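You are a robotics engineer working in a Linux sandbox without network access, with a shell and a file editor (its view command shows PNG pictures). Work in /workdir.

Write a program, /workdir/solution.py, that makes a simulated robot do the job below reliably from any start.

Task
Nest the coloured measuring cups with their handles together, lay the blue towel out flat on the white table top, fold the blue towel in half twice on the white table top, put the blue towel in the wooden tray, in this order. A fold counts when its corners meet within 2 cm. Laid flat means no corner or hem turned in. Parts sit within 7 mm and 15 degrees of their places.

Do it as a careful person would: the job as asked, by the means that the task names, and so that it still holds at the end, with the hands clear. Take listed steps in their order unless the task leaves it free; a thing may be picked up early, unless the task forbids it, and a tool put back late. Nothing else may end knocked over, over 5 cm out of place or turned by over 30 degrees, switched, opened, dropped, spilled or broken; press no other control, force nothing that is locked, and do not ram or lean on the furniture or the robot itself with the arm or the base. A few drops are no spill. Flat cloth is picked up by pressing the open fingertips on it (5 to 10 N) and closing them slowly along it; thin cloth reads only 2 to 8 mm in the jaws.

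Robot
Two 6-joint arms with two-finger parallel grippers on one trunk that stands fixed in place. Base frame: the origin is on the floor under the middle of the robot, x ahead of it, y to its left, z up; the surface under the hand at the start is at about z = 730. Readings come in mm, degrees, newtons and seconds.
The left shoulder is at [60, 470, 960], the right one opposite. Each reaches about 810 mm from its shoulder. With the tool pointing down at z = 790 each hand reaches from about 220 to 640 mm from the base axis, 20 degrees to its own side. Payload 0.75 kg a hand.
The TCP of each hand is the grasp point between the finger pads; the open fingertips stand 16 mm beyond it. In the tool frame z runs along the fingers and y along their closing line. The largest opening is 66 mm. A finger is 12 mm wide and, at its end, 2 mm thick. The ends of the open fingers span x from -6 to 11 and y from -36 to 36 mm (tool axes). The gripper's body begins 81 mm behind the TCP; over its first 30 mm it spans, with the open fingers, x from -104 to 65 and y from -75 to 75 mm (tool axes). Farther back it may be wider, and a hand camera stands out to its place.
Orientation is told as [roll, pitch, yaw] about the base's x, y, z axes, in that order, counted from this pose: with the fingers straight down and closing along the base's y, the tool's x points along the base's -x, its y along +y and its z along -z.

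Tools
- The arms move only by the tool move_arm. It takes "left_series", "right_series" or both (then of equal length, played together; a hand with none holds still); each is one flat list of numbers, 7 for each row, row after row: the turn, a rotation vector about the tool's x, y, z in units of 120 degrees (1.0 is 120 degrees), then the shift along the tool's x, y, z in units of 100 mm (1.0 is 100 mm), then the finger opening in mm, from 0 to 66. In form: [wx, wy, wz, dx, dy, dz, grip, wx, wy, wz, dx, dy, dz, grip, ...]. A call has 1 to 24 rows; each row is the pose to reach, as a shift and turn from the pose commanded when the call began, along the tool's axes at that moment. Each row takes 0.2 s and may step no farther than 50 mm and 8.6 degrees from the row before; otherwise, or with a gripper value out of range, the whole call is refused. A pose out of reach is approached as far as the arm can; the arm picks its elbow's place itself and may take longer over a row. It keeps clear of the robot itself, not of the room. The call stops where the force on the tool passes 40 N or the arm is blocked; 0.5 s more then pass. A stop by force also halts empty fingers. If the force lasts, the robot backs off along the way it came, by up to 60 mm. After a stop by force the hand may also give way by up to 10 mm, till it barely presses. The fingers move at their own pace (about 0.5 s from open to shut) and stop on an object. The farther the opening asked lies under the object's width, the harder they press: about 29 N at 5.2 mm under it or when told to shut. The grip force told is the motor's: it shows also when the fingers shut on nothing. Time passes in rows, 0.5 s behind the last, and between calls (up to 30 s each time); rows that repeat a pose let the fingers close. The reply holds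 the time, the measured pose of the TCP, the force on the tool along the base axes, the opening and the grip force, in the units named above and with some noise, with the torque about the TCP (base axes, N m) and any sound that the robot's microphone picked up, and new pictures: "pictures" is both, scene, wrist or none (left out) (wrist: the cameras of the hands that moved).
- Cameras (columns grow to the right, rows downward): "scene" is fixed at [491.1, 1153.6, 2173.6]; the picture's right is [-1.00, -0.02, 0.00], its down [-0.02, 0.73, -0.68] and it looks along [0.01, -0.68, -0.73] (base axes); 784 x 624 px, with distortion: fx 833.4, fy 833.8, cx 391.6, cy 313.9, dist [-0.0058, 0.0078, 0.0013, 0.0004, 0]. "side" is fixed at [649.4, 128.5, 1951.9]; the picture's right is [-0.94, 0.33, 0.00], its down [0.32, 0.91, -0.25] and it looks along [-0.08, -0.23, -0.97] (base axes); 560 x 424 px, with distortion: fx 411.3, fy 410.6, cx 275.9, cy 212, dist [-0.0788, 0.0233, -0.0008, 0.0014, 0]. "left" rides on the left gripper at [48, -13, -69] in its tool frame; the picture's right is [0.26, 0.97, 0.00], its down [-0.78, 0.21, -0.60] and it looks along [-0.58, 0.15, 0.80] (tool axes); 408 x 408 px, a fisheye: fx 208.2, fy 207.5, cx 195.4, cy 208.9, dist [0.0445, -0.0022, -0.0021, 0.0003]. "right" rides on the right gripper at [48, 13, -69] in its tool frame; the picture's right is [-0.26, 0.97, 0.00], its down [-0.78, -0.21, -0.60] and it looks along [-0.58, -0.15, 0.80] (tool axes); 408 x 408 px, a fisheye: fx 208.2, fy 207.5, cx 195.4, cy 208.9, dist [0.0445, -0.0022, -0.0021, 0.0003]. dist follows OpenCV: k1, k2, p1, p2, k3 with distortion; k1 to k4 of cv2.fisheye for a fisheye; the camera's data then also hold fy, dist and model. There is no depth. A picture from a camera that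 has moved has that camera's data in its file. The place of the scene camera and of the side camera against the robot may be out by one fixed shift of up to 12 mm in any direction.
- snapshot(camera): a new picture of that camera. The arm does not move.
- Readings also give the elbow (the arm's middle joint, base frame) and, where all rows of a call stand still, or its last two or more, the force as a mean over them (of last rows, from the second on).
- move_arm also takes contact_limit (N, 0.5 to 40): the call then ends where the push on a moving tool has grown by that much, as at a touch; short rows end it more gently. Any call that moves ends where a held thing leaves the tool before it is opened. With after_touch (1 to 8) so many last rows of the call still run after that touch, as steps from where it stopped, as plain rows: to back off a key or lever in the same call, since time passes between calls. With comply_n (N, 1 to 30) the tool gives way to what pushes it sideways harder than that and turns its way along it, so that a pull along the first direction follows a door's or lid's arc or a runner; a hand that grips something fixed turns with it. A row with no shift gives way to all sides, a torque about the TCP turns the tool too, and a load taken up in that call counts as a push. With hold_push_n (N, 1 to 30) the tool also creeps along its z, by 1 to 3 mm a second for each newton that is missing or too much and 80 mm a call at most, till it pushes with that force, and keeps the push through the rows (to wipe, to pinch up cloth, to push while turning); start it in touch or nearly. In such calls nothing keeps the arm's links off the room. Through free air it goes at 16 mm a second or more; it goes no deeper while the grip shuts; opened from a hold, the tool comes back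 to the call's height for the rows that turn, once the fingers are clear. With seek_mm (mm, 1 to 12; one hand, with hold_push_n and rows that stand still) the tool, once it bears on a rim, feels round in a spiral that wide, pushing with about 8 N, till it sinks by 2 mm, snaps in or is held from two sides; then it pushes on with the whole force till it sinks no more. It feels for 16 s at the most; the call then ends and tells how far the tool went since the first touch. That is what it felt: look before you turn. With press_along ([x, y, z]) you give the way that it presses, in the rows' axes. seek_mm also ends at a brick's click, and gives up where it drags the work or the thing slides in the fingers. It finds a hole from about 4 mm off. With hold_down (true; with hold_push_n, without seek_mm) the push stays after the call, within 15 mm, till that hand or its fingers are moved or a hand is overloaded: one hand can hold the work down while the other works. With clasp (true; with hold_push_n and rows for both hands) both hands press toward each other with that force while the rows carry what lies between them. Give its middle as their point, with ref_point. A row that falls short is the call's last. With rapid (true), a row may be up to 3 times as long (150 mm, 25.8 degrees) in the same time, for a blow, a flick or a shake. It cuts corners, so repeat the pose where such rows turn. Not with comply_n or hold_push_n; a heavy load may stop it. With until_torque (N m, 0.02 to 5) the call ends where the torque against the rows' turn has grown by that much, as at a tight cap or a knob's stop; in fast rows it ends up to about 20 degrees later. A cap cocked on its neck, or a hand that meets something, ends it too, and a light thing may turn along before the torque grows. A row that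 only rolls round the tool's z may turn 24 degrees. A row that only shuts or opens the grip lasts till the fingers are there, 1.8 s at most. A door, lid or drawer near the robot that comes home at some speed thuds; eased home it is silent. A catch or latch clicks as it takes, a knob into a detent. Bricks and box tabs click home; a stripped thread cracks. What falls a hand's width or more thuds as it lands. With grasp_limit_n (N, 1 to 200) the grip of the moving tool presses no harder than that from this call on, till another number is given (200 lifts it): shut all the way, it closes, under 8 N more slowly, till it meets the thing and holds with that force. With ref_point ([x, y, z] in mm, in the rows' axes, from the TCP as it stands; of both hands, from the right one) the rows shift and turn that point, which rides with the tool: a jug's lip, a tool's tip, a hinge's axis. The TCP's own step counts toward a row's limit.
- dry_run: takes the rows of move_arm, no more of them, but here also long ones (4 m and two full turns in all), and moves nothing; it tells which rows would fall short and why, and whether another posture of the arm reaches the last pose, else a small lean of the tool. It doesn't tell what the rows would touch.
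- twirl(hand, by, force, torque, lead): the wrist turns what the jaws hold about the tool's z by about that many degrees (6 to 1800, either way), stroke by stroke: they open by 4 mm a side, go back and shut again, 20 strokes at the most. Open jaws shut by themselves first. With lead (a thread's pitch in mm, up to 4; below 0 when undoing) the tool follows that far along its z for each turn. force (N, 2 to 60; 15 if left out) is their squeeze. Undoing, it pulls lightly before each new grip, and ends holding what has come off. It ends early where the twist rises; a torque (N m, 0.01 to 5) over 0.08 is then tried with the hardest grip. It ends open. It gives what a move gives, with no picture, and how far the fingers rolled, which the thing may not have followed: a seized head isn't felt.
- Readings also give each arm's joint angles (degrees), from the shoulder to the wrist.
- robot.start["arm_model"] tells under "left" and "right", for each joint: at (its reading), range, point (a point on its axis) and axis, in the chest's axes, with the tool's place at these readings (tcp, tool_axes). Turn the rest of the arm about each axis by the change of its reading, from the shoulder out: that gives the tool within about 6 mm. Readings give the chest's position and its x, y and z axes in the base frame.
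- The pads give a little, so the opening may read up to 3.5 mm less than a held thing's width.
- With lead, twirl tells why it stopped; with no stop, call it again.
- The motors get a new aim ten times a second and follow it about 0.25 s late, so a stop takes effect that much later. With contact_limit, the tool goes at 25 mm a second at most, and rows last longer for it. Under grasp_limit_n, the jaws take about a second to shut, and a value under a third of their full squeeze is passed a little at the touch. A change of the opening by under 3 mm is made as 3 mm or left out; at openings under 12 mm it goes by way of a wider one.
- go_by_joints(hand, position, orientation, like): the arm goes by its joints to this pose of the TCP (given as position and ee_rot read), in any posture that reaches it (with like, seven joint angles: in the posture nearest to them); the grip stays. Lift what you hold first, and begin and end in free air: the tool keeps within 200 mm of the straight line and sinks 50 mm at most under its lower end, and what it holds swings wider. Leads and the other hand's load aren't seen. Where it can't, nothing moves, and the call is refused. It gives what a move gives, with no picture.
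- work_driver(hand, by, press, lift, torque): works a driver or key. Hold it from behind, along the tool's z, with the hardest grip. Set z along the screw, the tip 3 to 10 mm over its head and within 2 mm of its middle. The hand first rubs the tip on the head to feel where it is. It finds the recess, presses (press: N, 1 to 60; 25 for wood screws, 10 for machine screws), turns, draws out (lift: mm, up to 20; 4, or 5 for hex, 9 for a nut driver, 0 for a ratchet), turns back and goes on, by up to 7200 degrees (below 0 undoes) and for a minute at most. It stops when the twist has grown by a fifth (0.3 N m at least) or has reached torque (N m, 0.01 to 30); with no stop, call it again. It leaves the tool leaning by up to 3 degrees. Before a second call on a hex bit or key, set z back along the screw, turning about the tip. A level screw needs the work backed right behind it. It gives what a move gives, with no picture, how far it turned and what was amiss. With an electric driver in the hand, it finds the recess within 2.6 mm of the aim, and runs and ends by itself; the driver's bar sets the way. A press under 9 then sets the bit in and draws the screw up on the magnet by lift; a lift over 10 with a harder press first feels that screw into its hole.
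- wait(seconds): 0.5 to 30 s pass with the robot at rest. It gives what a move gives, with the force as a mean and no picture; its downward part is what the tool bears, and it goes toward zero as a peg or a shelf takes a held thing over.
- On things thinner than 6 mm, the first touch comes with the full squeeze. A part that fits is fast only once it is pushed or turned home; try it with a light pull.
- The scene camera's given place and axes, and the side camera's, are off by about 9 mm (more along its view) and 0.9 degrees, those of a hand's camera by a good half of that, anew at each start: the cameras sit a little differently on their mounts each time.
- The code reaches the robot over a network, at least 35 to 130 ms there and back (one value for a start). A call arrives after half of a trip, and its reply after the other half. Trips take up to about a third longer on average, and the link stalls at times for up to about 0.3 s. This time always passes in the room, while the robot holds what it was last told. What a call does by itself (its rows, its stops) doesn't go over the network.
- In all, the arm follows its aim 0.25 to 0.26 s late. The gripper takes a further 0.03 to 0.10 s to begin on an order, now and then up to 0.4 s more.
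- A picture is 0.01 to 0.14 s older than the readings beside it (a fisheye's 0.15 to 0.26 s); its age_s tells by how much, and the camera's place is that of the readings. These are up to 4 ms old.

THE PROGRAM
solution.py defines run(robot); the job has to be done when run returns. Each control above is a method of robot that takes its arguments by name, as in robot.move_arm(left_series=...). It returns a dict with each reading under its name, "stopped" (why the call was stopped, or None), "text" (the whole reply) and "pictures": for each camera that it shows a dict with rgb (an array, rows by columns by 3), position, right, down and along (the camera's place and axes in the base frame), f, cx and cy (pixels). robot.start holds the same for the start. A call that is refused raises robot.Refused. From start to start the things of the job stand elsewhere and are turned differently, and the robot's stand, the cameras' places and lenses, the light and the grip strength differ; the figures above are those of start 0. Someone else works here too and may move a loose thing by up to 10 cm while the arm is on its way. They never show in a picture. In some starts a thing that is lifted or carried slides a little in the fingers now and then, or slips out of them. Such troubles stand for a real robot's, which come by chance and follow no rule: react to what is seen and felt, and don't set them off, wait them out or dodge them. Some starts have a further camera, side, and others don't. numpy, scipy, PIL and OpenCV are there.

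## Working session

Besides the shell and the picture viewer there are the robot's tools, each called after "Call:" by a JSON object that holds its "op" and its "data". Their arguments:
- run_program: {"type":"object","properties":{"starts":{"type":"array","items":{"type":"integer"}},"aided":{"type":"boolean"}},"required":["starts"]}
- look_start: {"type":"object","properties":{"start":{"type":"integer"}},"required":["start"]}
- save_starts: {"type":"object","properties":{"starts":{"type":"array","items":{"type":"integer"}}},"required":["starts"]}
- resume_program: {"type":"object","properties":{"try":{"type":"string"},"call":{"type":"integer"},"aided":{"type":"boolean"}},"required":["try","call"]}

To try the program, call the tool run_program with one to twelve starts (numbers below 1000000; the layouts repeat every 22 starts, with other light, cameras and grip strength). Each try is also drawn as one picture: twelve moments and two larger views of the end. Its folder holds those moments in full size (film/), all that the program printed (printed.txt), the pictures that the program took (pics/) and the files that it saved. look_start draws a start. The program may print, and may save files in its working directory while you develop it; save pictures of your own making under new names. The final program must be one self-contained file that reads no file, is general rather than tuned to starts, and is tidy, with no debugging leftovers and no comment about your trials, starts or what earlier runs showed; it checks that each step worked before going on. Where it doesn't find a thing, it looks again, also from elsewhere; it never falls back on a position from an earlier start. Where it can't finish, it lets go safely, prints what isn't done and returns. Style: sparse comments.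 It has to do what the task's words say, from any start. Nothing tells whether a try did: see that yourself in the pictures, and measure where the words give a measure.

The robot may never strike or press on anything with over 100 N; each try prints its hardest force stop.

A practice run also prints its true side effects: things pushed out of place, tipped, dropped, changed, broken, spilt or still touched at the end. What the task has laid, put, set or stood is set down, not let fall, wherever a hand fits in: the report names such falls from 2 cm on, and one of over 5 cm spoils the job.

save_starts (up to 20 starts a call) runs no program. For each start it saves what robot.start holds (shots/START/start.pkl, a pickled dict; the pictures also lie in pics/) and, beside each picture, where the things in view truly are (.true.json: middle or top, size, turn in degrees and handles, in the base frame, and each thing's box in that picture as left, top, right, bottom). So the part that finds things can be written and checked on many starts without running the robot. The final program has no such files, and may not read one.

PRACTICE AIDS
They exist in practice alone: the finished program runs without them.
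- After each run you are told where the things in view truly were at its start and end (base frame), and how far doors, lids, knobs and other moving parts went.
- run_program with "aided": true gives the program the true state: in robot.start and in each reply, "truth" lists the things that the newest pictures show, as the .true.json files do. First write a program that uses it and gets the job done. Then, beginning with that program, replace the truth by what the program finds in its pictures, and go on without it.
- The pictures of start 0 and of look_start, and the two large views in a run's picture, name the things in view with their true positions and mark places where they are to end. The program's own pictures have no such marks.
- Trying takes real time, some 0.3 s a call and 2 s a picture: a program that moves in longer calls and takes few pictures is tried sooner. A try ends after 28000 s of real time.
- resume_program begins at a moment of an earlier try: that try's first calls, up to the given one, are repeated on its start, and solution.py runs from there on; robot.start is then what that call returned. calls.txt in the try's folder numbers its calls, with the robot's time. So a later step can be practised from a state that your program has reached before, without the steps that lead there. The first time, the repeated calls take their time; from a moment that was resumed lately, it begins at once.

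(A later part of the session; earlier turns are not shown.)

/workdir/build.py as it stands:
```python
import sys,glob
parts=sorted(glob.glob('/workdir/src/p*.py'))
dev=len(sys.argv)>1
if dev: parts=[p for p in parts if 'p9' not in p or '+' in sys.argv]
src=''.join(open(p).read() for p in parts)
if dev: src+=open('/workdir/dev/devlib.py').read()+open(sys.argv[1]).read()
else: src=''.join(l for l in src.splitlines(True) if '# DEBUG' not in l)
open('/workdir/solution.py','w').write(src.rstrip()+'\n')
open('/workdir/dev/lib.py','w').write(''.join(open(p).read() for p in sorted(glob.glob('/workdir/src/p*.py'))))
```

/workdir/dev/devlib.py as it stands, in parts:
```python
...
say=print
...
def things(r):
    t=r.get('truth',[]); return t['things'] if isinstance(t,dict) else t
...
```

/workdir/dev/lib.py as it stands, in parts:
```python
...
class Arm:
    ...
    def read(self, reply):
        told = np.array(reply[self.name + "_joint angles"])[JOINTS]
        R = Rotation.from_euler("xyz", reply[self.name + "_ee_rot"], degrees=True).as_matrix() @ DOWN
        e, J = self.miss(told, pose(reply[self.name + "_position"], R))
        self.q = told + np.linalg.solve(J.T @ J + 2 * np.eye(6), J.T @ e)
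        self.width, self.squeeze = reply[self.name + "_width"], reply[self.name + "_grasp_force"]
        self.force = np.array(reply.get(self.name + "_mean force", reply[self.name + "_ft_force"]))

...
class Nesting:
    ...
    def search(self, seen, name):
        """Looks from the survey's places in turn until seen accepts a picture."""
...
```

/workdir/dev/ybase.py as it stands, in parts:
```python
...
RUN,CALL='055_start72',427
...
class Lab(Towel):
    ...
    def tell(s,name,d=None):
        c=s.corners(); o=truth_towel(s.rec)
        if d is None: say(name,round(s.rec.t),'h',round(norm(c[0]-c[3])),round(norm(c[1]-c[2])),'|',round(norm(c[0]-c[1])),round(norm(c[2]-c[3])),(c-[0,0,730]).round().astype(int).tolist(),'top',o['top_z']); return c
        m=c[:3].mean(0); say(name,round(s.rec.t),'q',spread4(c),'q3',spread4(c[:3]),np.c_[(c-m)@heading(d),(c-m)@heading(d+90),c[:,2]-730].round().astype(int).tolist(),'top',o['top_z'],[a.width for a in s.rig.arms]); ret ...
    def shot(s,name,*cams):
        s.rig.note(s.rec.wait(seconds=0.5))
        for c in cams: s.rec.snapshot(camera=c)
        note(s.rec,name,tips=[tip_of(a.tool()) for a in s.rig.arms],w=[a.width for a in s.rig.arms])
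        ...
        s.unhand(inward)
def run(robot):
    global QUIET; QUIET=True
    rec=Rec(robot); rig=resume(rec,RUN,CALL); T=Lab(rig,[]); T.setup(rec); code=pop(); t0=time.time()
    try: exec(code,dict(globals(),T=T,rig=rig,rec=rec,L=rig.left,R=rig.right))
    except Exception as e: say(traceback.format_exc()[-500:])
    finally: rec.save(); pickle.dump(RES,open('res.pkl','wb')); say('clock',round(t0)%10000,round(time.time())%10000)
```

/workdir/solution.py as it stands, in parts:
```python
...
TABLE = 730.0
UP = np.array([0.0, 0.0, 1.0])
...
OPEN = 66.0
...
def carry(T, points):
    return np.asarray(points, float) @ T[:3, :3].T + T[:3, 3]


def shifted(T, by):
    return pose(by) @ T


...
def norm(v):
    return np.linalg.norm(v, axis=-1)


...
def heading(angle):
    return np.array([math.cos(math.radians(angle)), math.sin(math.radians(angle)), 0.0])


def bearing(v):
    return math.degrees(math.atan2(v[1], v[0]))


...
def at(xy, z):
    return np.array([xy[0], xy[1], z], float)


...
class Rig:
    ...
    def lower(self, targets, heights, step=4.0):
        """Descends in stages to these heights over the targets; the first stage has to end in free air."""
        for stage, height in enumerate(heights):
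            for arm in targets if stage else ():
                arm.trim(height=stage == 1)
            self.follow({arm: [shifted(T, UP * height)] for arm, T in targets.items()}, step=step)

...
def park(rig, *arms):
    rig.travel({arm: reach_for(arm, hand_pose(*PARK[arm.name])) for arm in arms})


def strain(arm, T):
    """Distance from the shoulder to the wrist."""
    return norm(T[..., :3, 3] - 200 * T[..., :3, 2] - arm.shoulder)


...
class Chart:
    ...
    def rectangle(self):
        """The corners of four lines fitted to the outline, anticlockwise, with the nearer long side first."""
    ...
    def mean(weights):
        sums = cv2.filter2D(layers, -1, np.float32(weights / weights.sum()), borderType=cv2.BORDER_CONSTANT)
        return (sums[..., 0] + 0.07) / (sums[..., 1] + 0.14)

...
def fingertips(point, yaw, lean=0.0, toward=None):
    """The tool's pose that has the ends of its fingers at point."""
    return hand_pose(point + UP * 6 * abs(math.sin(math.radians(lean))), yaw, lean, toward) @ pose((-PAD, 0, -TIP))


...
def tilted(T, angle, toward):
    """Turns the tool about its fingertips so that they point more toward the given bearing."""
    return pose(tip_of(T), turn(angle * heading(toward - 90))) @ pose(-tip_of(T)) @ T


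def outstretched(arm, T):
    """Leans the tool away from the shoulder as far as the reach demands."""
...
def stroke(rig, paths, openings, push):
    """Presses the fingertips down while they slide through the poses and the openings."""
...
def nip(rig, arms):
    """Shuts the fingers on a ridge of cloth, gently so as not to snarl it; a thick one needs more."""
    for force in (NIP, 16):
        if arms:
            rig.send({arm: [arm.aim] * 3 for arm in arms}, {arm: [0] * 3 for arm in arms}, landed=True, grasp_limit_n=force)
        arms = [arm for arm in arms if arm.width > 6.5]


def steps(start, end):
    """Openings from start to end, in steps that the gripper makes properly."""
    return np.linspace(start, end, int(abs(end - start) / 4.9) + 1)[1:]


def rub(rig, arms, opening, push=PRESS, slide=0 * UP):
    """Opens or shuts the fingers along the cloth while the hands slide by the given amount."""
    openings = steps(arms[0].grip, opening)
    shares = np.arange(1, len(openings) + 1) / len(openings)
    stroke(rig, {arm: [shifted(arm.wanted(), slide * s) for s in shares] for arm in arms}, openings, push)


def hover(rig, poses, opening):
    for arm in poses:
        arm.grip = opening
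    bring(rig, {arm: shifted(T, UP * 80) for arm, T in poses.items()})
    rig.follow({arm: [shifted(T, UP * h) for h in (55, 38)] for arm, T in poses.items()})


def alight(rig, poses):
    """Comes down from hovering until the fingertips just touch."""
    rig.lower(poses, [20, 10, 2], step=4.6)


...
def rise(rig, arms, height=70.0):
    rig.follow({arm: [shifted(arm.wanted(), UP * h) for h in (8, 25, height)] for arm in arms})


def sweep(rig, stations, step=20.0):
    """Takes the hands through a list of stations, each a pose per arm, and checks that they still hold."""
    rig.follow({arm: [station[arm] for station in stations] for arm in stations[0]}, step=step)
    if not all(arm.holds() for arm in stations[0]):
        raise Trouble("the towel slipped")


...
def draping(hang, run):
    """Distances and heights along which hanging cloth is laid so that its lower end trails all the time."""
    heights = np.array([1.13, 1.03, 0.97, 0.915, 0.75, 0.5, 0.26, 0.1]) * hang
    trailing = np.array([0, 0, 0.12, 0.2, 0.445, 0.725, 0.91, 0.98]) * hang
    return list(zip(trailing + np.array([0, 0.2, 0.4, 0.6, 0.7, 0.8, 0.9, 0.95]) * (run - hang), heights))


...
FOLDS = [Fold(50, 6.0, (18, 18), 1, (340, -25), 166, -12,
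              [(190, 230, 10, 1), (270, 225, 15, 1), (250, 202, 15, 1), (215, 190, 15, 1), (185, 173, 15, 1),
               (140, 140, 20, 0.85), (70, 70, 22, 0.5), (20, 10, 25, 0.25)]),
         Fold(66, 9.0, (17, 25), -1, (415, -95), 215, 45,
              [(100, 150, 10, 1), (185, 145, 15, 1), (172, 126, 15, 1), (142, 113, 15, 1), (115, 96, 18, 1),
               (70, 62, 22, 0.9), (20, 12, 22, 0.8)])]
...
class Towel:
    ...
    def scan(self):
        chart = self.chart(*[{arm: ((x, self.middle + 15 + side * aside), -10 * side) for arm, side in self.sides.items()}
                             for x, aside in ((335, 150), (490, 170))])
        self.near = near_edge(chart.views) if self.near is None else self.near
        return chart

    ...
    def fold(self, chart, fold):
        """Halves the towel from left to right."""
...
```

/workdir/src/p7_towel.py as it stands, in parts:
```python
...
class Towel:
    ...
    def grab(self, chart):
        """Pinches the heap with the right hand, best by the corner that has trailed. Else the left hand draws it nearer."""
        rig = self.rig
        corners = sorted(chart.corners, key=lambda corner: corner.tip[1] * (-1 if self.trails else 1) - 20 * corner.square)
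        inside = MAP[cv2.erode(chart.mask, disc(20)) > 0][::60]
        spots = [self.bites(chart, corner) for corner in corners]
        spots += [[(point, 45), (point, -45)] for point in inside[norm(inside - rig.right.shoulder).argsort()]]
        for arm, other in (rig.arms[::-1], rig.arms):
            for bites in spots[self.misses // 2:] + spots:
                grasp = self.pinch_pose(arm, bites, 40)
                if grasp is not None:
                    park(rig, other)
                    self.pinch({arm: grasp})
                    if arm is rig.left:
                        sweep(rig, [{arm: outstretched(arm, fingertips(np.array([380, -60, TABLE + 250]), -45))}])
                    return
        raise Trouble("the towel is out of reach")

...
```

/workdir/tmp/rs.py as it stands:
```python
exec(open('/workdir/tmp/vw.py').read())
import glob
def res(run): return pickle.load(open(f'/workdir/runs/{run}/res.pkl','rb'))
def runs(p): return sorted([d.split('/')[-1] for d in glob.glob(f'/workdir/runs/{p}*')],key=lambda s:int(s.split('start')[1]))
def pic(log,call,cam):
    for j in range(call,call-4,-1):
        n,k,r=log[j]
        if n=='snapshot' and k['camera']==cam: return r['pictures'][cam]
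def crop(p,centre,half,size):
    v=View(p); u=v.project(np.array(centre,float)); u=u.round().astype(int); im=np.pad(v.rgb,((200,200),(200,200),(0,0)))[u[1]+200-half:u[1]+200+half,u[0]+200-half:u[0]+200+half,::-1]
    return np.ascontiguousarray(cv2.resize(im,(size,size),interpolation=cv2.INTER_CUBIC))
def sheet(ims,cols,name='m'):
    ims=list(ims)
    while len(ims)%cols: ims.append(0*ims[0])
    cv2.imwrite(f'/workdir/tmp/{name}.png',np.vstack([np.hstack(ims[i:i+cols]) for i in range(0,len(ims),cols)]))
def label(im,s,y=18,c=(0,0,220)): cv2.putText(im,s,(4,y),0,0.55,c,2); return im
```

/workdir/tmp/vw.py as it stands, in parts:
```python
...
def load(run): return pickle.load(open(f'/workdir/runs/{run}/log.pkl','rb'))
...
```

Call:
{"op": "resume_program", "data": {"try": "055_start72", "call": 427, "aided": true}}

```text
start 72: the program ran to its end; ended at 770 s after 136 calls; force stops 0; side effects: none; picture: runs/058_start72/film.png
truly, at the start (base frame, mm): plastic measure middle [520.0, 187.0, 753.0], turned 2.0 degrees; plastic measure middle [644.0, -54.0, 753.0], turned -12.0 degrees; plastic measure middle [290.0, 296.0, 753.0], turned 106.0 degrees; plastic measure middle [330.0, 135.0, 752.0], turned -177.0 degrees; plastic measure middle [539.0, 321.0, 752.0], turned -12.0 degrees; plastic measure middle [375.0, 22.0, 752.0], turned -179.0 degrees; plastic measure middle [256.0, -59.0, 751.0], turned -8.0 degrees; blue towel middle [467.0, -225.0, 763.0], its own corners [[522.0, -235.0, 731.0], [405.0, -333.0, 731.0], [485.0, -299.0, 757.0], [450.0, -86.0, 731.0]], 19% lying open; white table top top [545.0, -140.0, 730.0], turned 90.0 degrees; wooden tray top [414.0, -475.0, 736.0], turned -94.0 degrees
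truly, at the end (base frame, mm): plastic measure middle [432.0, 303.0, 753.0], turned 58.0 degrees; plastic measure middle [434.0, 304.0, 757.0], turned 58.0 degrees; plastic measure middle [433.0, 304.0, 761.0], turned 58.0 degrees; plastic measure middle [429.0, 303.0, 764.0], turned 60.0 degrees; plastic measure middle [428.0, 304.0, 768.0], turned 57.0 degrees; plastic measure middle [427.0, 305.0, 771.0], turned 55.0 degrees; plastic measure middle [429.0, 304.0, 775.0], turned 58.0 degrees; blue towel middle [477.0, -121.0, 742.0], its own corners [[542.0, -37.0, 731.0], [574.0, -43.0, 737.0], [591.0, -106.0, 745.0], [527.0, -59.0, 731.0]], 25% lying open; white table top top [545.0, -140.0, 730.0], turned 90.0 degrees; wooden tray top [414.0, -475.0, 736.0], turned -94.0 degrees; wooden tray middle [414.0, -475.0, 745.0], turned -94.0 degrees
flat 612 h 291 294 | 393 396 [[244, -260, 1], [277, 131, 1], [571, 121, 1], [535, -273, 13]] top 749.0
shifts [-1.8 -0.4]
jaws [5.0, 2.6]
half 646 h 30 36 | 420 426 [[470, -328, 1], [522, 89, 1], [508, 122, 1], [481, -303, 14]] top 765.0
shift 23.9 lean 0 box [411.1 142.9 449.1 121.8]
jaw 4.5 8.9
landed 679 q 71 q3 33 [[-5, 16, 1], [-2, -17, 1], [6, 0, 1], [-61, 21, 1]] top 775.0 [65.7, 4.4]
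quarter 687 q 72 q3 34 [[-5, 17, 1], [-2, -17, 1], [7, 1, 1], [-62, 19, 1]] top 770.0 [65.7, 24.4]
box [206.5 130.2 229.6 147.9]
edge jaw 6.5 8.8
moved 18 726 q 73 q3 59 [[17, 17, 1], [19, -7, 1], [-36, -10, 1], [-23, 53, 1]] top 777.0 [65.7, 24.4]
box [178.8 133.7 220.5 155.5]
edge jaw 6.2 13.8
moved 36 765 q 86 q3 86 [[20, 31, 1], [20, -2, 7], [-40, -29, 15], [-4, 42, 1]] top 774.0 [65.7, 24.1]
clock 5254 5600
```

Call:
{"op": "resume_program", "data": {"try": "055_start72", "call": 427, "aided": true}}

```text
start 72: the program ran to its end; ended at 691 s after 74 calls; force stops 0; side effects: none; picture: runs/059_start72/film.png
truly, at the start (base frame, mm): plastic measure middle [520.0, 187.0, 753.0], turned 2.0 degrees; plastic measure middle [644.0, -54.0, 753.0], turned -12.0 degrees; plastic measure middle [290.0, 296.0, 753.0], turned 106.0 degrees; plastic measure middle [330.0, 135.0, 752.0], turned -177.0 degrees; plastic measure middle [539.0, 321.0, 752.0], turned -12.0 degrees; plastic measure middle [375.0, 22.0, 752.0], turned -179.0 degrees; plastic measure middle [256.0, -59.0, 751.0], turned -8.0 degrees; blue towel middle [467.0, -225.0, 763.0], its own corners [[522.0, -235.0, 731.0], [405.0, -333.0, 731.0], [485.0, -299.0, 757.0], [450.0, -86.0, 731.0]], 19% lying open; white table top top [545.0, -140.0, 730.0], turned 90.0 degrees; wooden tray top [414.0, -475.0, 736.0], turned -94.0 degrees
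truly, at the end (base frame, mm): plastic measure middle [432.0, 303.0, 753.0], turned 58.0 degrees; plastic measure middle [434.0, 304.0, 757.0], turned 58.0 degrees; plastic measure middle [433.0, 304.0, 761.0], turned 58.0 degrees; plastic measure middle [429.0, 303.0, 764.0], turned 60.0 degrees; plastic measure middle [428.0, 304.0, 768.0], turned 57.0 degrees; plastic measure middle [427.0, 305.0, 771.0], turned 55.0 degrees; plastic measure middle [429.0, 304.0, 775.0], turned 58.0 degrees; blue towel middle [428.0, -113.0, 742.0], its own corners [[397.0, -3.0, 733.0], [461.0, 0.0, 732.0], [505.0, -21.0, 731.0], [444.0, -32.0, 731.0]], 25% lying open; white table top top [545.0, -140.0, 730.0], turned 90.0 degrees; wooden tray top [414.0, -475.0, 736.0], turned -94.0 degrees; wooden tray middle [414.0, -475.0, 745.0], turned -94.0 degrees
shifts [ 0.3 -0.3]
jaws [2.8, 2.8]
half 647 h 27 25 | 426 425 [[477, -325, 1], [494, 101, 1], [508, 122, 1], [483, -302, 14]] top 753.0
shift 4.7 lean 0 box [406.8 145.4 446.  132.2]
jaw 2.4 15.1
landed 682 q 108 q3 108 [[-3, 57, 5], [9, -6, 1], [-6, -51, 1], [-23, 7, 1]] top 773.0 [65.6, 2.4]
quarter 686 q 110 q3 110 [[-5, 57, 3], [9, -5, 2], [-4, -52, 1], [-25, 6, 1]] top 769.0 [65.6, 24.4]
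clock 5653 5822
```

```bash
cd /workdir && cat > tmp/y.py <<'E'
exec(open('/workdir/tmp/rs.py').read())
def ysheet(rs,cols=6,size=300,only=None,half=110):
    ims=[]
    for r in rs:
        r=runs(r)[0]; log=load(r)
        for e in res(r):
            if 'tips' not in e or only and not re.match(only,e['label']): continue
            for j in range(e['call']-2,e['call']+1):
                n,k,x=log[j]
                if n!='snapshot' or any(log[i][0]!='snapshot' for i in range(j,e['call']+1)): continue
                p=x['pictures'][k['camera']]; o=[t for t in things(x) if 'towel' in t['name']]
                if k['camera'] in('scene','side'): im=crop(p,o[0]['centre'] if o else (420,-90,760),half if k['camera']=='scene' else int(half*0.75),size)
                else: im=np.ascontiguousarray(cv2.resize(p['rgb'][...,::-1],(size,size),interpolation=cv2.INTER_AREA if size<408 else cv2.INTER_CUBIC))
                ims.append(label(im,r[:3]+' '+e['label']))
    sheet(ims,cols)
if __name__=='__main__':
    a=[x for x in sys.argv[1:] if '=' not in x]; k={x.split('=')[0]:(int(x.split('=')[1]) if x.split('=')[1].isdigit() else x.split('=')[1]) for x in sys.argv[1:] if '=' in x}; ysheet(a,**k)
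E
python3 tmp/y.py 058 059
```

```text
(no output)
```

View /workdir/tmp/m.png

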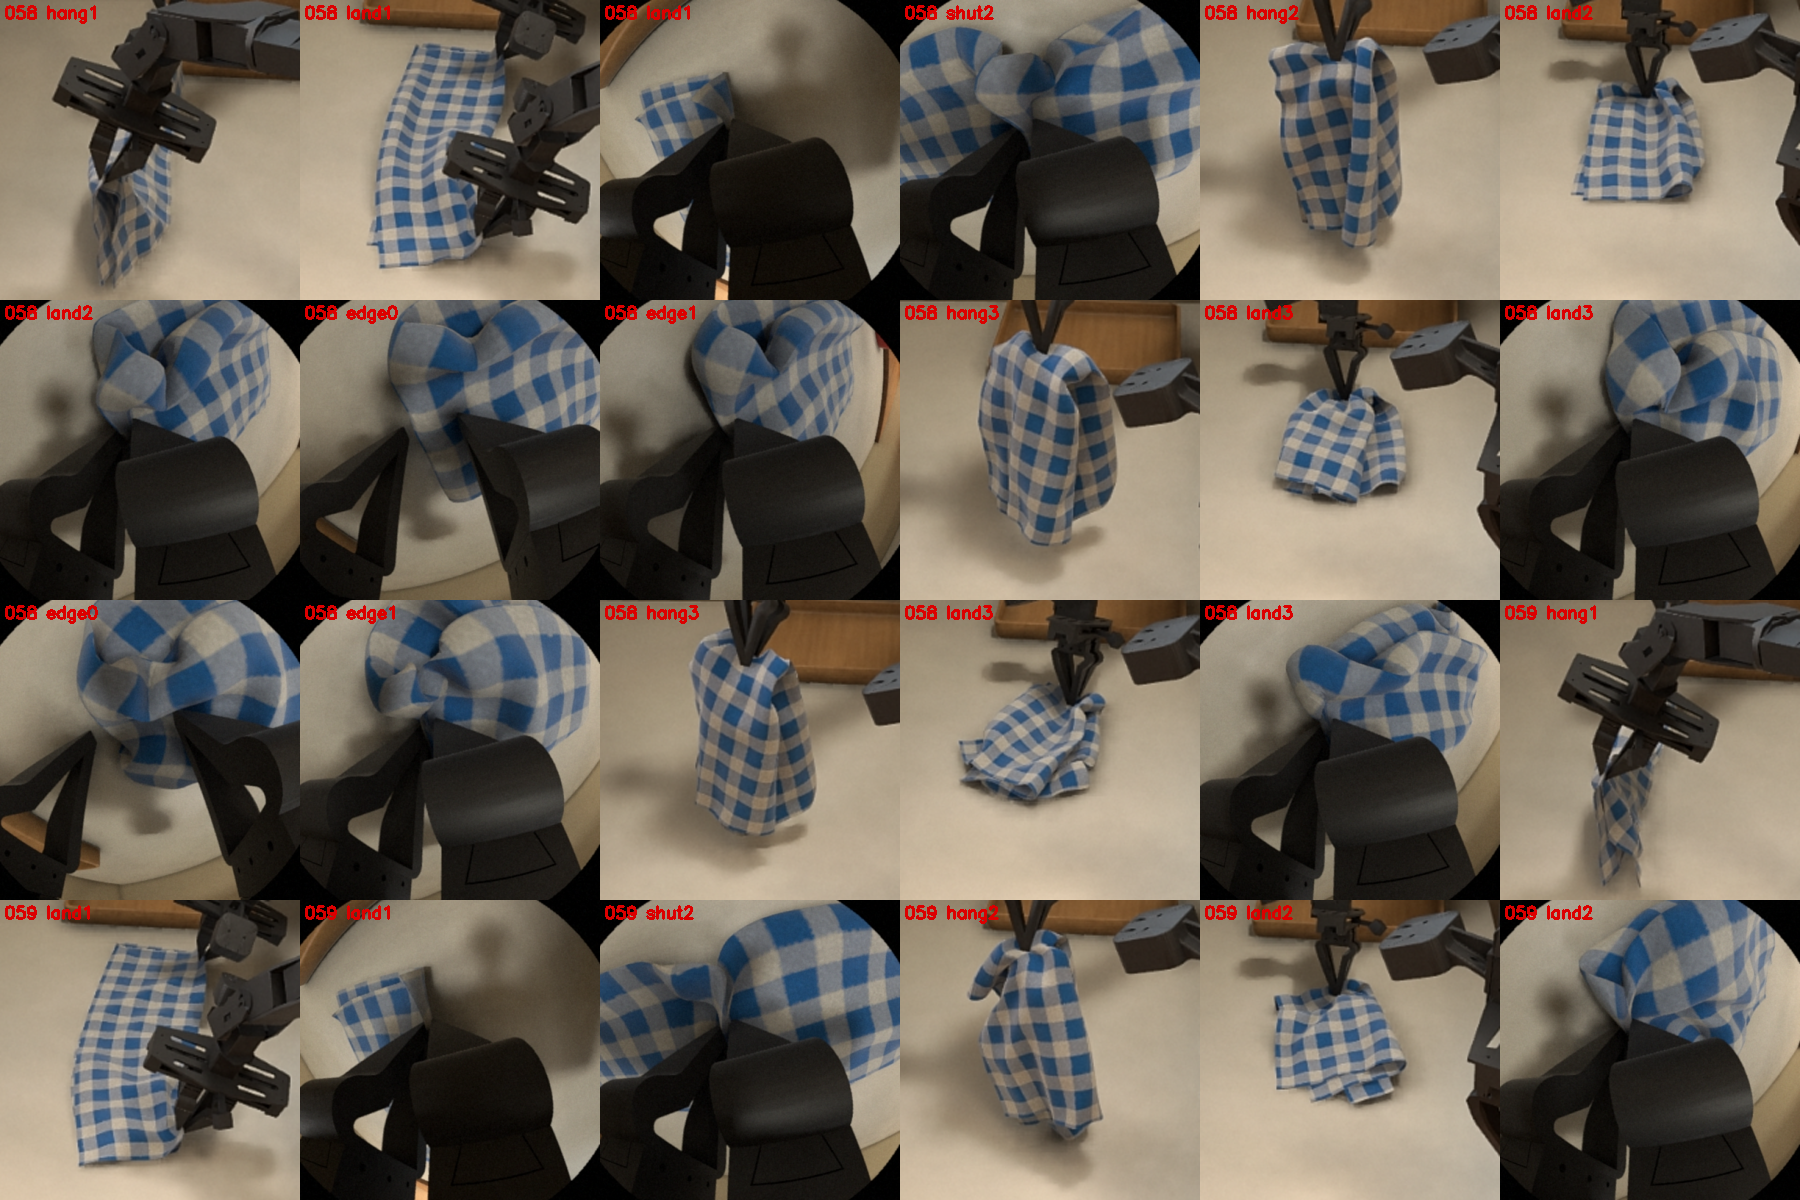

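```bash
cd /workdir && grep -n "FOLDS = " -A8 src_054/p7_towel.py src_050/p7_towel.py | cut -c1-220; cat tmp/dry2.py; grep -h "STOP" runs/054*/dbg.txt runs/055*/dbg.txt | sed 's/row [0-9]*/row N/' | sort | uniq -c; python3 - <<'E'
exec(open('/workdir/tmp/rs.py').read())
import collections
C=collections.Counter()
for r in runs('054')+runs('055'):
    log=load(r); R=res(r)
    for j,(n,k,x) in enumerate(log):
        t=x.get('text','')
        if 'out of reach' in t:
            lab=[e['label'] for e in R if e['call']<=j][-1:]
            m=re.search(r'[^\n]*out of reach[^\n]*',t); C[(r,str(lab),re.sub(r'[\d.]+','N',m[0])[:170])]+=1
for k,v in C.items(): say(v,*k)
E
```

```text
src_054/p7_towel.py:17:FOLDS = [Fold(50, 5.0, (19, 19), 1, (335, -25), 166, -8, (10, 3),
src_054/p7_towel.py-18-              [(190, 230, 10), (275, 225, 15), (255, 202, 15), (215, 190, 15), (185, 173, 15), (140, 140, 20),
src_054/p7_towel.py-19-               (70, 70, 25), (20, 10, 28)]),
src_054/p7_towel.py-20-         Fold(66, 4.0, (17, 25), -1, (420, -80), 215, 78, (20, 10),
src_054/p7_towel.py-21-              [(100, 150, 10), (185, 145, 15), (172, 126, 15), (142, 113, 15), (115, 96, 18), (70, 62, 22), (20, 12, 22)])]
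src_054/p7_towel.py-22-SIZES = [(WIDTH - 7, LENGTH - 7), (LENGTH / 2 - 6, WIDTH - 2), (LENGTH / 2, WIDTH / 2)]
src_054/p7_towel.py-23-HANG = 262.0
src_054/p7_towel.py-24-
src_054/p7_towel.py-25-
--
src_050/p7_towel.py:17:FOLDS = [Fold(50, 5.0, (19, 19), (335, -76), -8, (10, 5),
src_050/p7_towel.py-18-              [(190, 230, 10), (275, 225, 15), (255, 202, 15), (215, 190, 15), (185, 173, 15), (140, 140, 20),
src_050/p7_towel.py-19-               (70, 70, 25), (20, 10, 28)]),
src_050/p7_towel.py-20-         Fold(66, 4.0, (17, 30), (405, -85), 75, (24, 18),
src_050/p7_towel.py-21-              [(100, 150, 10), (195, 145, 15), (180, 126, 15), (145, 113, 15), (115, 96, 18), (70, 62, 22), (20, 12, 22)])]
src_050/p7_towel.py-22-SIZES = [(WIDTH - 7, LENGTH - 7), (LENGTH / 2 - 6, WIDTH - 2), (LENGTH / 2, WIDTH / 2)]
src_050/p7_towel.py-23-HANG = 262.0
src_050/p7_towel.py-24-
src_050/p7_towel.py-25-
exec(open('/workdir/tmp/vw.py').read())
log=load('025_start0'); base=[r for n,k,r in log if 'left_width' in r][-1]
from scipy.spatial import ConvexHull
from scipy.optimize import nnls
PARTS=[np.vstack([finger_points(50,-1),finger_points(50,1)])[[0,1,2,3,44,45,46,47,48,49,50,51,92,93,94,95]],np.array([[x,y,z] for x in (35,68) for y in (-32,32) for z in (-58,-100)],float),
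  np.array([[x,side*y,z] for x,y in ((-104,10),(-60,45),(0,75),(35,55),(65,10)) for side in (-1,1) for z in (-81,-111)],float),np.array([45*heading(a)+UP*z for a in range(0,360,45) for z in (-111,-230)])]
def hulld(A,B):
    M=np.vstack([np.c_[A.T,-B.T],1e3*np.r_[np.ones(len(A)),np.zeros(len(B))],1e3*np.r_[np.zeros(len(A)),np.ones(len(B))]]); M[:3]-=np.outer(A.mean(0),np.r_[np.ones(len(A)),-np.ones(len(B))])
    return nnls(M,np.r_[0,0,0,1e3,1e3])[1]
def apart(A,B):
    if min(norm(carry(A,(0,0,z))-carry(B,(0,0,z))) for z in (0,-100,-200))>330: return 120
    return min(hulld(carry(A,a),carry(B,b)) for a in PARTS for b in PARTS)
class FR(Rig):
    def __init__(s):
        s.arms=[mkarm(a) for a in copy.deepcopy(log[-1][2]['arms'])]; s.left,s.right=s.arms; s.left.offset=np.zeros(3); s.right.offset=np.zeros(3); s.stopped=None; s.robot=s; s.t=0; s.close={}
    def wait(s,seconds): s.t+=seconds
    def note(s,r): pass
    def look(s,*a): s.t+=1; return [None]
    def send(s,aims,grips=None,landed=False,**k):
        for arm,qs in aims.items():
            Q=np.array([arm.aim]+list(qs)); st=np.abs(np.diff(Q,axis=0)).max()
            for q in qs:
                T=arm.tool(q); w=T[:3,3]-200*T[:3,2]
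                if clearance(T)<0 or (w[0]<165 and w[2]<1050 and abs(w[1])<380) or q[4]<12 or st>14 or arm.room(q)<1 or (s.tw.heights is not None and s.tw.touches(T) and s.label!='stow') or (arm is s.right and w[1]<s.tw.tray[1,3]-150): print('     !',s.label,arm.name,'tip',tip_of(T).round(),'wrist',w.round(),'q',q.round(),'step',round(st),'touch',s.tw.touches(T)); break
            arm.aim=qs[-1]; arm.q=arm.goal.copy()
            if grips and arm in grips: arm.grip=grips[arm][-1]
            arm.width=max(arm.grip,3); arm.squeeze=8
        s.t+=0.7+0.2*len(qs)
        d=min(apart(*[a.tool(aims[a][k] if a in aims else a.q) for a in s.arms]) for k in range(len(qs))); s.close[s.label]=min(s.close.get(s.label,999),round(d))
class C:
    def __init__(s,p,inw,sq=True): s.tip=s.apex=at(p,TABLE); s.inward=inw; s.square=sq; s.blunt=2; s.angle=90

class FC:
    mask=np.ones(MAP.shape[:2],np.uint8); corners=[]; views=[]; shade=None
    def bites(s,c,o): return [(c.tip+11*heading(c.inward+45*k)+30*heading(c.inward-45*k),c.inward+45*k) for k in (1,-1)]
    def hem(s,a,b): return 0.9
    def rectangle(s): return s.box
note=probe=lambda *a,**k:None
QUIET=False; _p=say
def print(*a,**k): (a and str(a[0]).startswith('     !')) and _p(*a)
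mosaic=lambda *a:(None,None); dark_stripe=lambda *a:6.5
def rect(m,ang,across,along):
    d,n=heading(ang),heading(ang+90); return np.array([m-across/2*d+along/2*n,m-across/2*d-along/2*n,m+across/2*d-along/2*n,m+across/2*d+along/2*n])
exec(open('/workdir/dev/styles.py').read())
cases=[(255,(420,240),(555,-499,-3)),(205,(410,280),(493,-441,8)),(255,(410,180),(458,-545,1)),(255,(520,180),(458,-545,1)),(155,(450,230),(431,-489,11)),(205,(410,280),(369,-520,5)),(205,(410,280),(484,-560,-6))]
for near,nest,tray in cases:
    rig=FR(); cups=[Cup(*k) for k in CUP_KINDS]
    for i,c in enumerate(cups): c.foot=TABLE+4*i; c.pose=standing(*nest,30,c.foot)
    tw_=Towel(rig,cups); rig.tw=tw_; tw_.near=near; tw_.tray=standing(*tray,736); find_tray=lambda v:standing(*tray,736); rig.label='tray'
    tw_.look_at_tray(); S=tw_.site(); _p('==',near,nest,tray,'mid',tw_.middle,'site',S); out=[]
    ch=FC(); Chart=lambda v,*a:ch
    def do(label,f):
        rig.label='scan'; tw_.scan(); rig.label=label; t=rig.t
        try: r=f(); out.append(f"{label}:{round(rig.t-t)}"+('' if r in (None,True) else 'NO'))
        except Trouble as e: _p('  ',label,'TROUBLE',e)
    y=tw_.middle
    for L in (290,490):
        hanging_length=lambda *a:L
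        ch.corners=[C((350,20),-90),C((310,y-100),10)]; do(f'double{L}',lambda:tw_.double_over(ch))
    def rough(a,b):
        g=tw_.corner_grips(ch,dict(zip(rig.arms,(a,b))),b.tip-a.tip)
        if g is None: return False
        tw_.pinch(g); tw_.lay_roughly(b.tip-a.tip)
    do('rough1',lambda:rough(C((520,y+245),-118,False),C((285,y-106),11)))
    do('rough2',lambda:rough(C((285,y+86),-11),C((520,y-255),118,False)))
    m,ang=S; b=rect(m,ang,285,423)
    do('near',lambda:tw_.lay_flat((C(b[0],ang-45),C(b[1],ang+45))))
    do('far',lambda:rough(C(b[3],ang-135),C(b[2],ang+135)))
    do('views',lambda:bool(tw_.corner_views(b)))
    ch.box=b; do('fold1',lambda:tw_.fold(ch,FOLDS[0]))
    pl=at((FOLDS[0].place[0],min(FOLDS[0].place[1],tw_.lane[1]-166)),TABLE); ch.box=rect(pl+107*heading(FOLDS[0].trailing),FOLDS[0].trailing,209,290); do('fold2',lambda:tw_.fold(ch,FOLDS[1]))
    do('stow',lambda:tw_.stow(rect(at((FOLDS[1].place[0],min(FOLDS[1].place[1],tw_.lane[1]-215)),TABLE)+73*heading(FOLDS[1].trailing),FOLDS[1].trailing-90,214,146)))
    _p('  ',*out); _p('   apart',{k:v for k,v in rig.close.items() if v<100})
      1 STOP stopped (left hand): the force on the tool passed its limit 
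      7 STOP stopped (left hand): the held thing left the tool; the comma
      8 STOP stopped (right hand): the held thing left the tool; the comm
     62 STOP stopped in row N (left hand): the held thing left the tool;
     30 STOP stopped in row N (left hand): the held thing left the tool; 
     83 STOP stopped in row N (right hand): the held thing left the tool
     32 STOP stopped in row N (right hand): the held thing left the tool;
1 054_start44 ['hanging'] left hand out of reach, approached as far as the arm can: row N (row N: the arm would meet the robot's body; short by N mm and N degrees)
1 054_start45 ['hanging'] left hand out of reach, approached as far as the arm can: row N (row N: the arm would meet the robot's body; short by N mm and N degrees)
1 054_start53 ['crease'] left hand out of reach, approached as far as the arm can: row N (row N: the arm would meet the robot's body; short by N mm and N degrees)
1 054_start53 ['hanging'] left hand out of reach, approached as far as the arm can: row N (row N: the arm would meet the robot's body; short by N mm and N degrees)
1 054_start57 ['hanging'] left hand out of reach, approached as far as the arm can: row N (row N: the arm would meet the robot's body; short by N mm and N degrees)
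1 054_start61 ['landed'] left hand out of reach, approached as far as the arm can: row N (row N: the arm would meet the robot's body; short by N mm and N degrees)
1 054_start61 ['scan'] right hand out of reach, approached as far as the arm can: row N (row N: the arm would meet the robot's body; short by N mm and N degrees)
1 054_start62 ['hanging'] left hand out of reach, approached as far as the arm can: row N (row N: the arm would meet the robot's body; short by N mm and N degrees)
38 055_start75 ['crease'] left hand out of reach, approached as far as the arm can: row N (row N: the arm would meet the robot's body; short by N mm and N degrees)
```

```bash
cd /workdir && python3 - <<'E'
s=open('dev/ybase.py').read()
s=s.replace("def run(robot):","""    def finish1(s):
        cr=[e for e in pickle.load(open(f'/workdir/runs/{RUN}/res.pkl','rb')) if e['label']=='crease' and e['call']<CALL][-1]; ends=cr['ends']
        s.find_crease=lambda *a:(ends.mean(0),norm(ends[1]-ends[0]),bearing(ends[1]-ends[0])+90,cr['leans']); s.pinch_crease=lambda *a:None
        s.fold(None,FOLDS[0]); del s.find_crease,s.pinch_crease
    def fold2(s,order='L',push=9,relax=1,opening=66,**k):
        rig=s.rig; f=FOLDS[1]; f.opening=opening; f.place=(395,-110); f.__dict__.update(k)
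        def pc(poses,fold):
            for arms in ([rig.arms] if order=='T' else [[a] for a in rig.arms]):
                alight(rig,{a:poses[a] for a in arms})
                if relax: rub(rig,arms,21,push); rub(rig,arms,11,relax)
                else: rub(rig,arms,11,push)
            nip(rig,rig.arms); s.tell('pinched',78)
        ch=s.scan(); s.tell('half',78); s.pinch_crease=pc; s.fold(ch,f); del s.pinch_crease; s.tell('quarter',f.trailing)
    def sc(s,pin,inward,opening,most=20):
        opening=max(opening,6); roll=min(most,math.degrees(math.asin(min(1,6/opening))))
        between=-math.cos(math.radians(roll))*heading(inward)+math.sin(math.radians(roll))*UP
        return tilted(fingertips(pin+between*opening/2,inward-90,s.lean),roll,inward)
    def scoop2(s,depth=40,aside=22,push=5):
        rig,R=s.rig,s.rig.right; box=s.scan().rectangle(); s.box=box; park(rig,rig.left); inward=bearing(box[2]-box[1])+90
        pin=box[2]+aside*heading(inward+90)+depth*heading(inward)
        for s.lean in range(0,45,3):
            if max(strain(R,s.sc(pin,inward,o)) for o in (66,14))<560: break
        hover(rig,{R:s.sc(pin,inward,OPEN)},OPEN); alight(rig,{R:s.sc(pin,inward,OPEN)}); s.shot('edge0','right')
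        os_=steps(OPEN,14); stroke(rig,{R:[shifted(s.sc(pin,inward,o),UP*2) for o in os_]},os_,push); nip(rig,[R]); s.shot('edge1','right'); say('lean',s.lean,'pin',pin); s.tell('scooped',inward-90)
        s.pin,s.inward,s.depth,s.aside=pin,inward,depth,aside; s.skew=math.degrees(math.atan2(73-aside,107-depth))
    def target(s):
        s.final=-4; c=np.array([414,-475,736.]); c=carry(s.G,c)+12*heading(s.final)
        return c-(107-s.depth)*heading(s.final)-(73-s.aside)*heading(s.final+90)
    def hang_in(s):
        rig,R=s.rig,s.rig.right; pin=s.target(); d=heading(s.final+s.skew); d0=heading(s.inward+s.skew)
        hang=math.hypot(215-s.depth,146-s.aside)+5 if s.skew>15 else 215-s.depth+12
        P=lambda p,i:{R:outstretched(R,s.sc(p,i,0,10))}
        sweep(rig,[P(s.pin+x*d0+UP*h,s.inward) for x,h in((0,12),(10,70),(50,160),(80,hang+40))]); s.shot('lifted','scene')
        a=s.pin+80*d0+UP*(hang+50); b=pin+(hang+20)*d+UP*(hang+55)
        sweep(rig,[P(a+t*(b-a),s.inward+t*(s.final-s.inward)) for t in (0.25,0.5,0.75,1)]); s.shot('over','scene')
        sweep(rig,[P(pin+(hang+20-x)*d+UP*h,s.final) for x,h in draping(hang,hang+20)],15); s.land(pin)
    def drag_in(s,high=80):
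        rig,R=s.rig,s.rig.right; pin=s.target(); d=heading(s.final+s.skew); d0=heading(s.inward+s.skew)
        pts=[s.pin+UP*12,s.pin-20*heading(90)+UP*high*0.7,at(pin+380*d,TABLE+high).clip(None,(570,999,999)),at(pin+260*d,TABLE+high).clip(None,(560,999,999)),at(pin+150*d,TABLE+high),at(pin+50*d,TABLE+45),pin+UP*16]
        tail=s.pin+120*d0; st=[]
        for a,b in zip(pts,pts[1:]):
            for p in np.linspace(a,b,math.ceil(norm(b-a)/14),endpoint=False):
                t=bearing(tail-p); tail=p+120*heading(t); st.append({R:outstretched(R,s.sc(p,t-s.skew,0,10))})
        k=len(st)//2; sweep(rig,st[:k]); s.shot('drag','scene'); sweep(rig,st[k:k+8]); s.shot('drag','scene'); sweep(rig,st[k+8:]); s.final=t-s.skew; s.land(pin)
    def land(s,pin):
        rig,R=s.rig,s.rig.right; rig.lower({R:s.sc(pin,s.final,0,10)},[12,4]); s.shot('land','scene','right'); s.tell('landed',s.final-90); s.pin=pin
    def unscoop(s,opening=30,push=2):
        rig,R=s.rig,s.rig.right; os_=steps(6,opening)
        stroke(rig,{R:[shifted(s.sc(s.pin,s.final,o,10),UP*4) for o in os_]},os_,push); rise(rig,[R],80); s.shot('free','scene','right'); s.tell('stowed',s.final-90)
def run(robot):""")
open('dev/ybase.py','w').write(s)
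E
cat > tmp/q/03.todo <<'E'
T.finish1(); T.fold2(); T.scoop2(); T.hang_in(); T.unscoop()
E
cat > tmp/q/04.todo <<'E'
T.finish1(); T.fold2(order='T'); T.scoop2(); T.drag_in(); T.unscoop(46,4)
E
cat > tmp/q/05.todo <<'E'
T.finish1(); T.fold2(relax=0); T.scoop2(aside=68); T.hang_in(); T.unscoop(46,4)
E
python3 build.py dev/ybase.py && python3 -c "import ast;ast.parse(open('solution.py').read())"
```

```text
(no output)
```

Call:
{"op": "resume_program", "data": {"try": "055_start72", "call": 427, "aided": true}}

```text
start 72: the program ran to its end; ended at 725 s after 93 calls; force stops 0; side effects: none; picture: runs/060_start72/film.png
truly, at the start (base frame, mm): plastic measure middle [520.0, 187.0, 753.0], turned 2.0 degrees; plastic measure middle [644.0, -54.0, 753.0], turned -12.0 degrees; plastic measure middle [290.0, 296.0, 753.0], turned 106.0 degrees; plastic measure middle [330.0, 135.0, 752.0], turned -177.0 degrees; plastic measure middle [539.0, 321.0, 752.0], turned -12.0 degrees; plastic measure middle [375.0, 22.0, 752.0], turned -179.0 degrees; plastic measure middle [256.0, -59.0, 751.0], turned -8.0 degrees; blue towel middle [467.0, -225.0, 763.0], its own corners [[522.0, -235.0, 731.0], [405.0, -333.0, 731.0], [485.0, -299.0, 757.0], [450.0, -86.0, 731.0]], 19% lying open; white table top top [545.0, -140.0, 730.0], turned 90.0 degrees; wooden tray top [414.0, -475.0, 736.0], turned -94.0 degrees
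truly, at the end (base frame, mm): plastic measure middle [432.0, 303.0, 753.0], turned 58.0 degrees; plastic measure middle [434.0, 304.0, 757.0], turned 58.0 degrees; plastic measure middle [433.0, 304.0, 761.0], turned 58.0 degrees; plastic measure middle [429.0, 303.0, 764.0], turned 60.0 degrees; plastic measure middle [428.0, 304.0, 768.0], turned 57.0 degrees; plastic measure middle [427.0, 305.0, 771.0], turned 55.0 degrees; plastic measure middle [429.0, 304.0, 775.0], turned 58.0 degrees; blue towel middle [505.0, -336.0, 743.0], its own corners [[722.0, -340.0, 734.0], [348.0, -531.0, 743.0], [561.0, -421.0, 762.0], [555.0, -104.0, 739.0]], 63% lying open; white table top top [545.0, -140.0, 730.0], turned 90.0 degrees; wooden tray top [414.0, -476.0, 736.0], turned -94.0 degrees; wooden tray middle [414.0, -476.0, 745.0], turned -94.0 degrees
half 622 q 302 q3 302 [[102, 2, 1], [98, 1, 2], [-200, -3, 1], [-174, 18, 1]] top 739.0 [65.7, 65.5]
pinched 659 q 253 q3 253 [[88, 3, 1], [76, 1, 2], [-164, -4, 1], [-142, 16, 1]] top 754.0 [5.2, 12.2]
quarter 671 q 60 q3 60 [[27, 10, 1], [5, -4, 1], [-31, -6, 1], [-12, 8, 1]] top 758.0 [24.0, 23.6]
lean 30 pin [546.2 -44.9 730. ]
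scooped 699 q 46 q3 46 [[22, -2, 1], [1, 9, 15], [-23, -7, 1], [-6, 11, 0]] top 757.0 [65.5, 3.7]
landed 720 q 466 q3 413 [[-101, 171, 4], [107, -185, 23], [-7, 15, 31], [-325, -12, 9]] top 783.0 [65.5, 2.1]
stowed 725 q 475 q3 420 [[-102, 172, 4], [113, -189, 13], [-11, 17, 32], [-327, -10, 9]] top 783.0 [65.5, 29.7]
clock 6033 6307
```

```bash
cd /workdir && python3 tmp/y.py 060 cols=5 size=380 half=90
```

```text
(no output)
```

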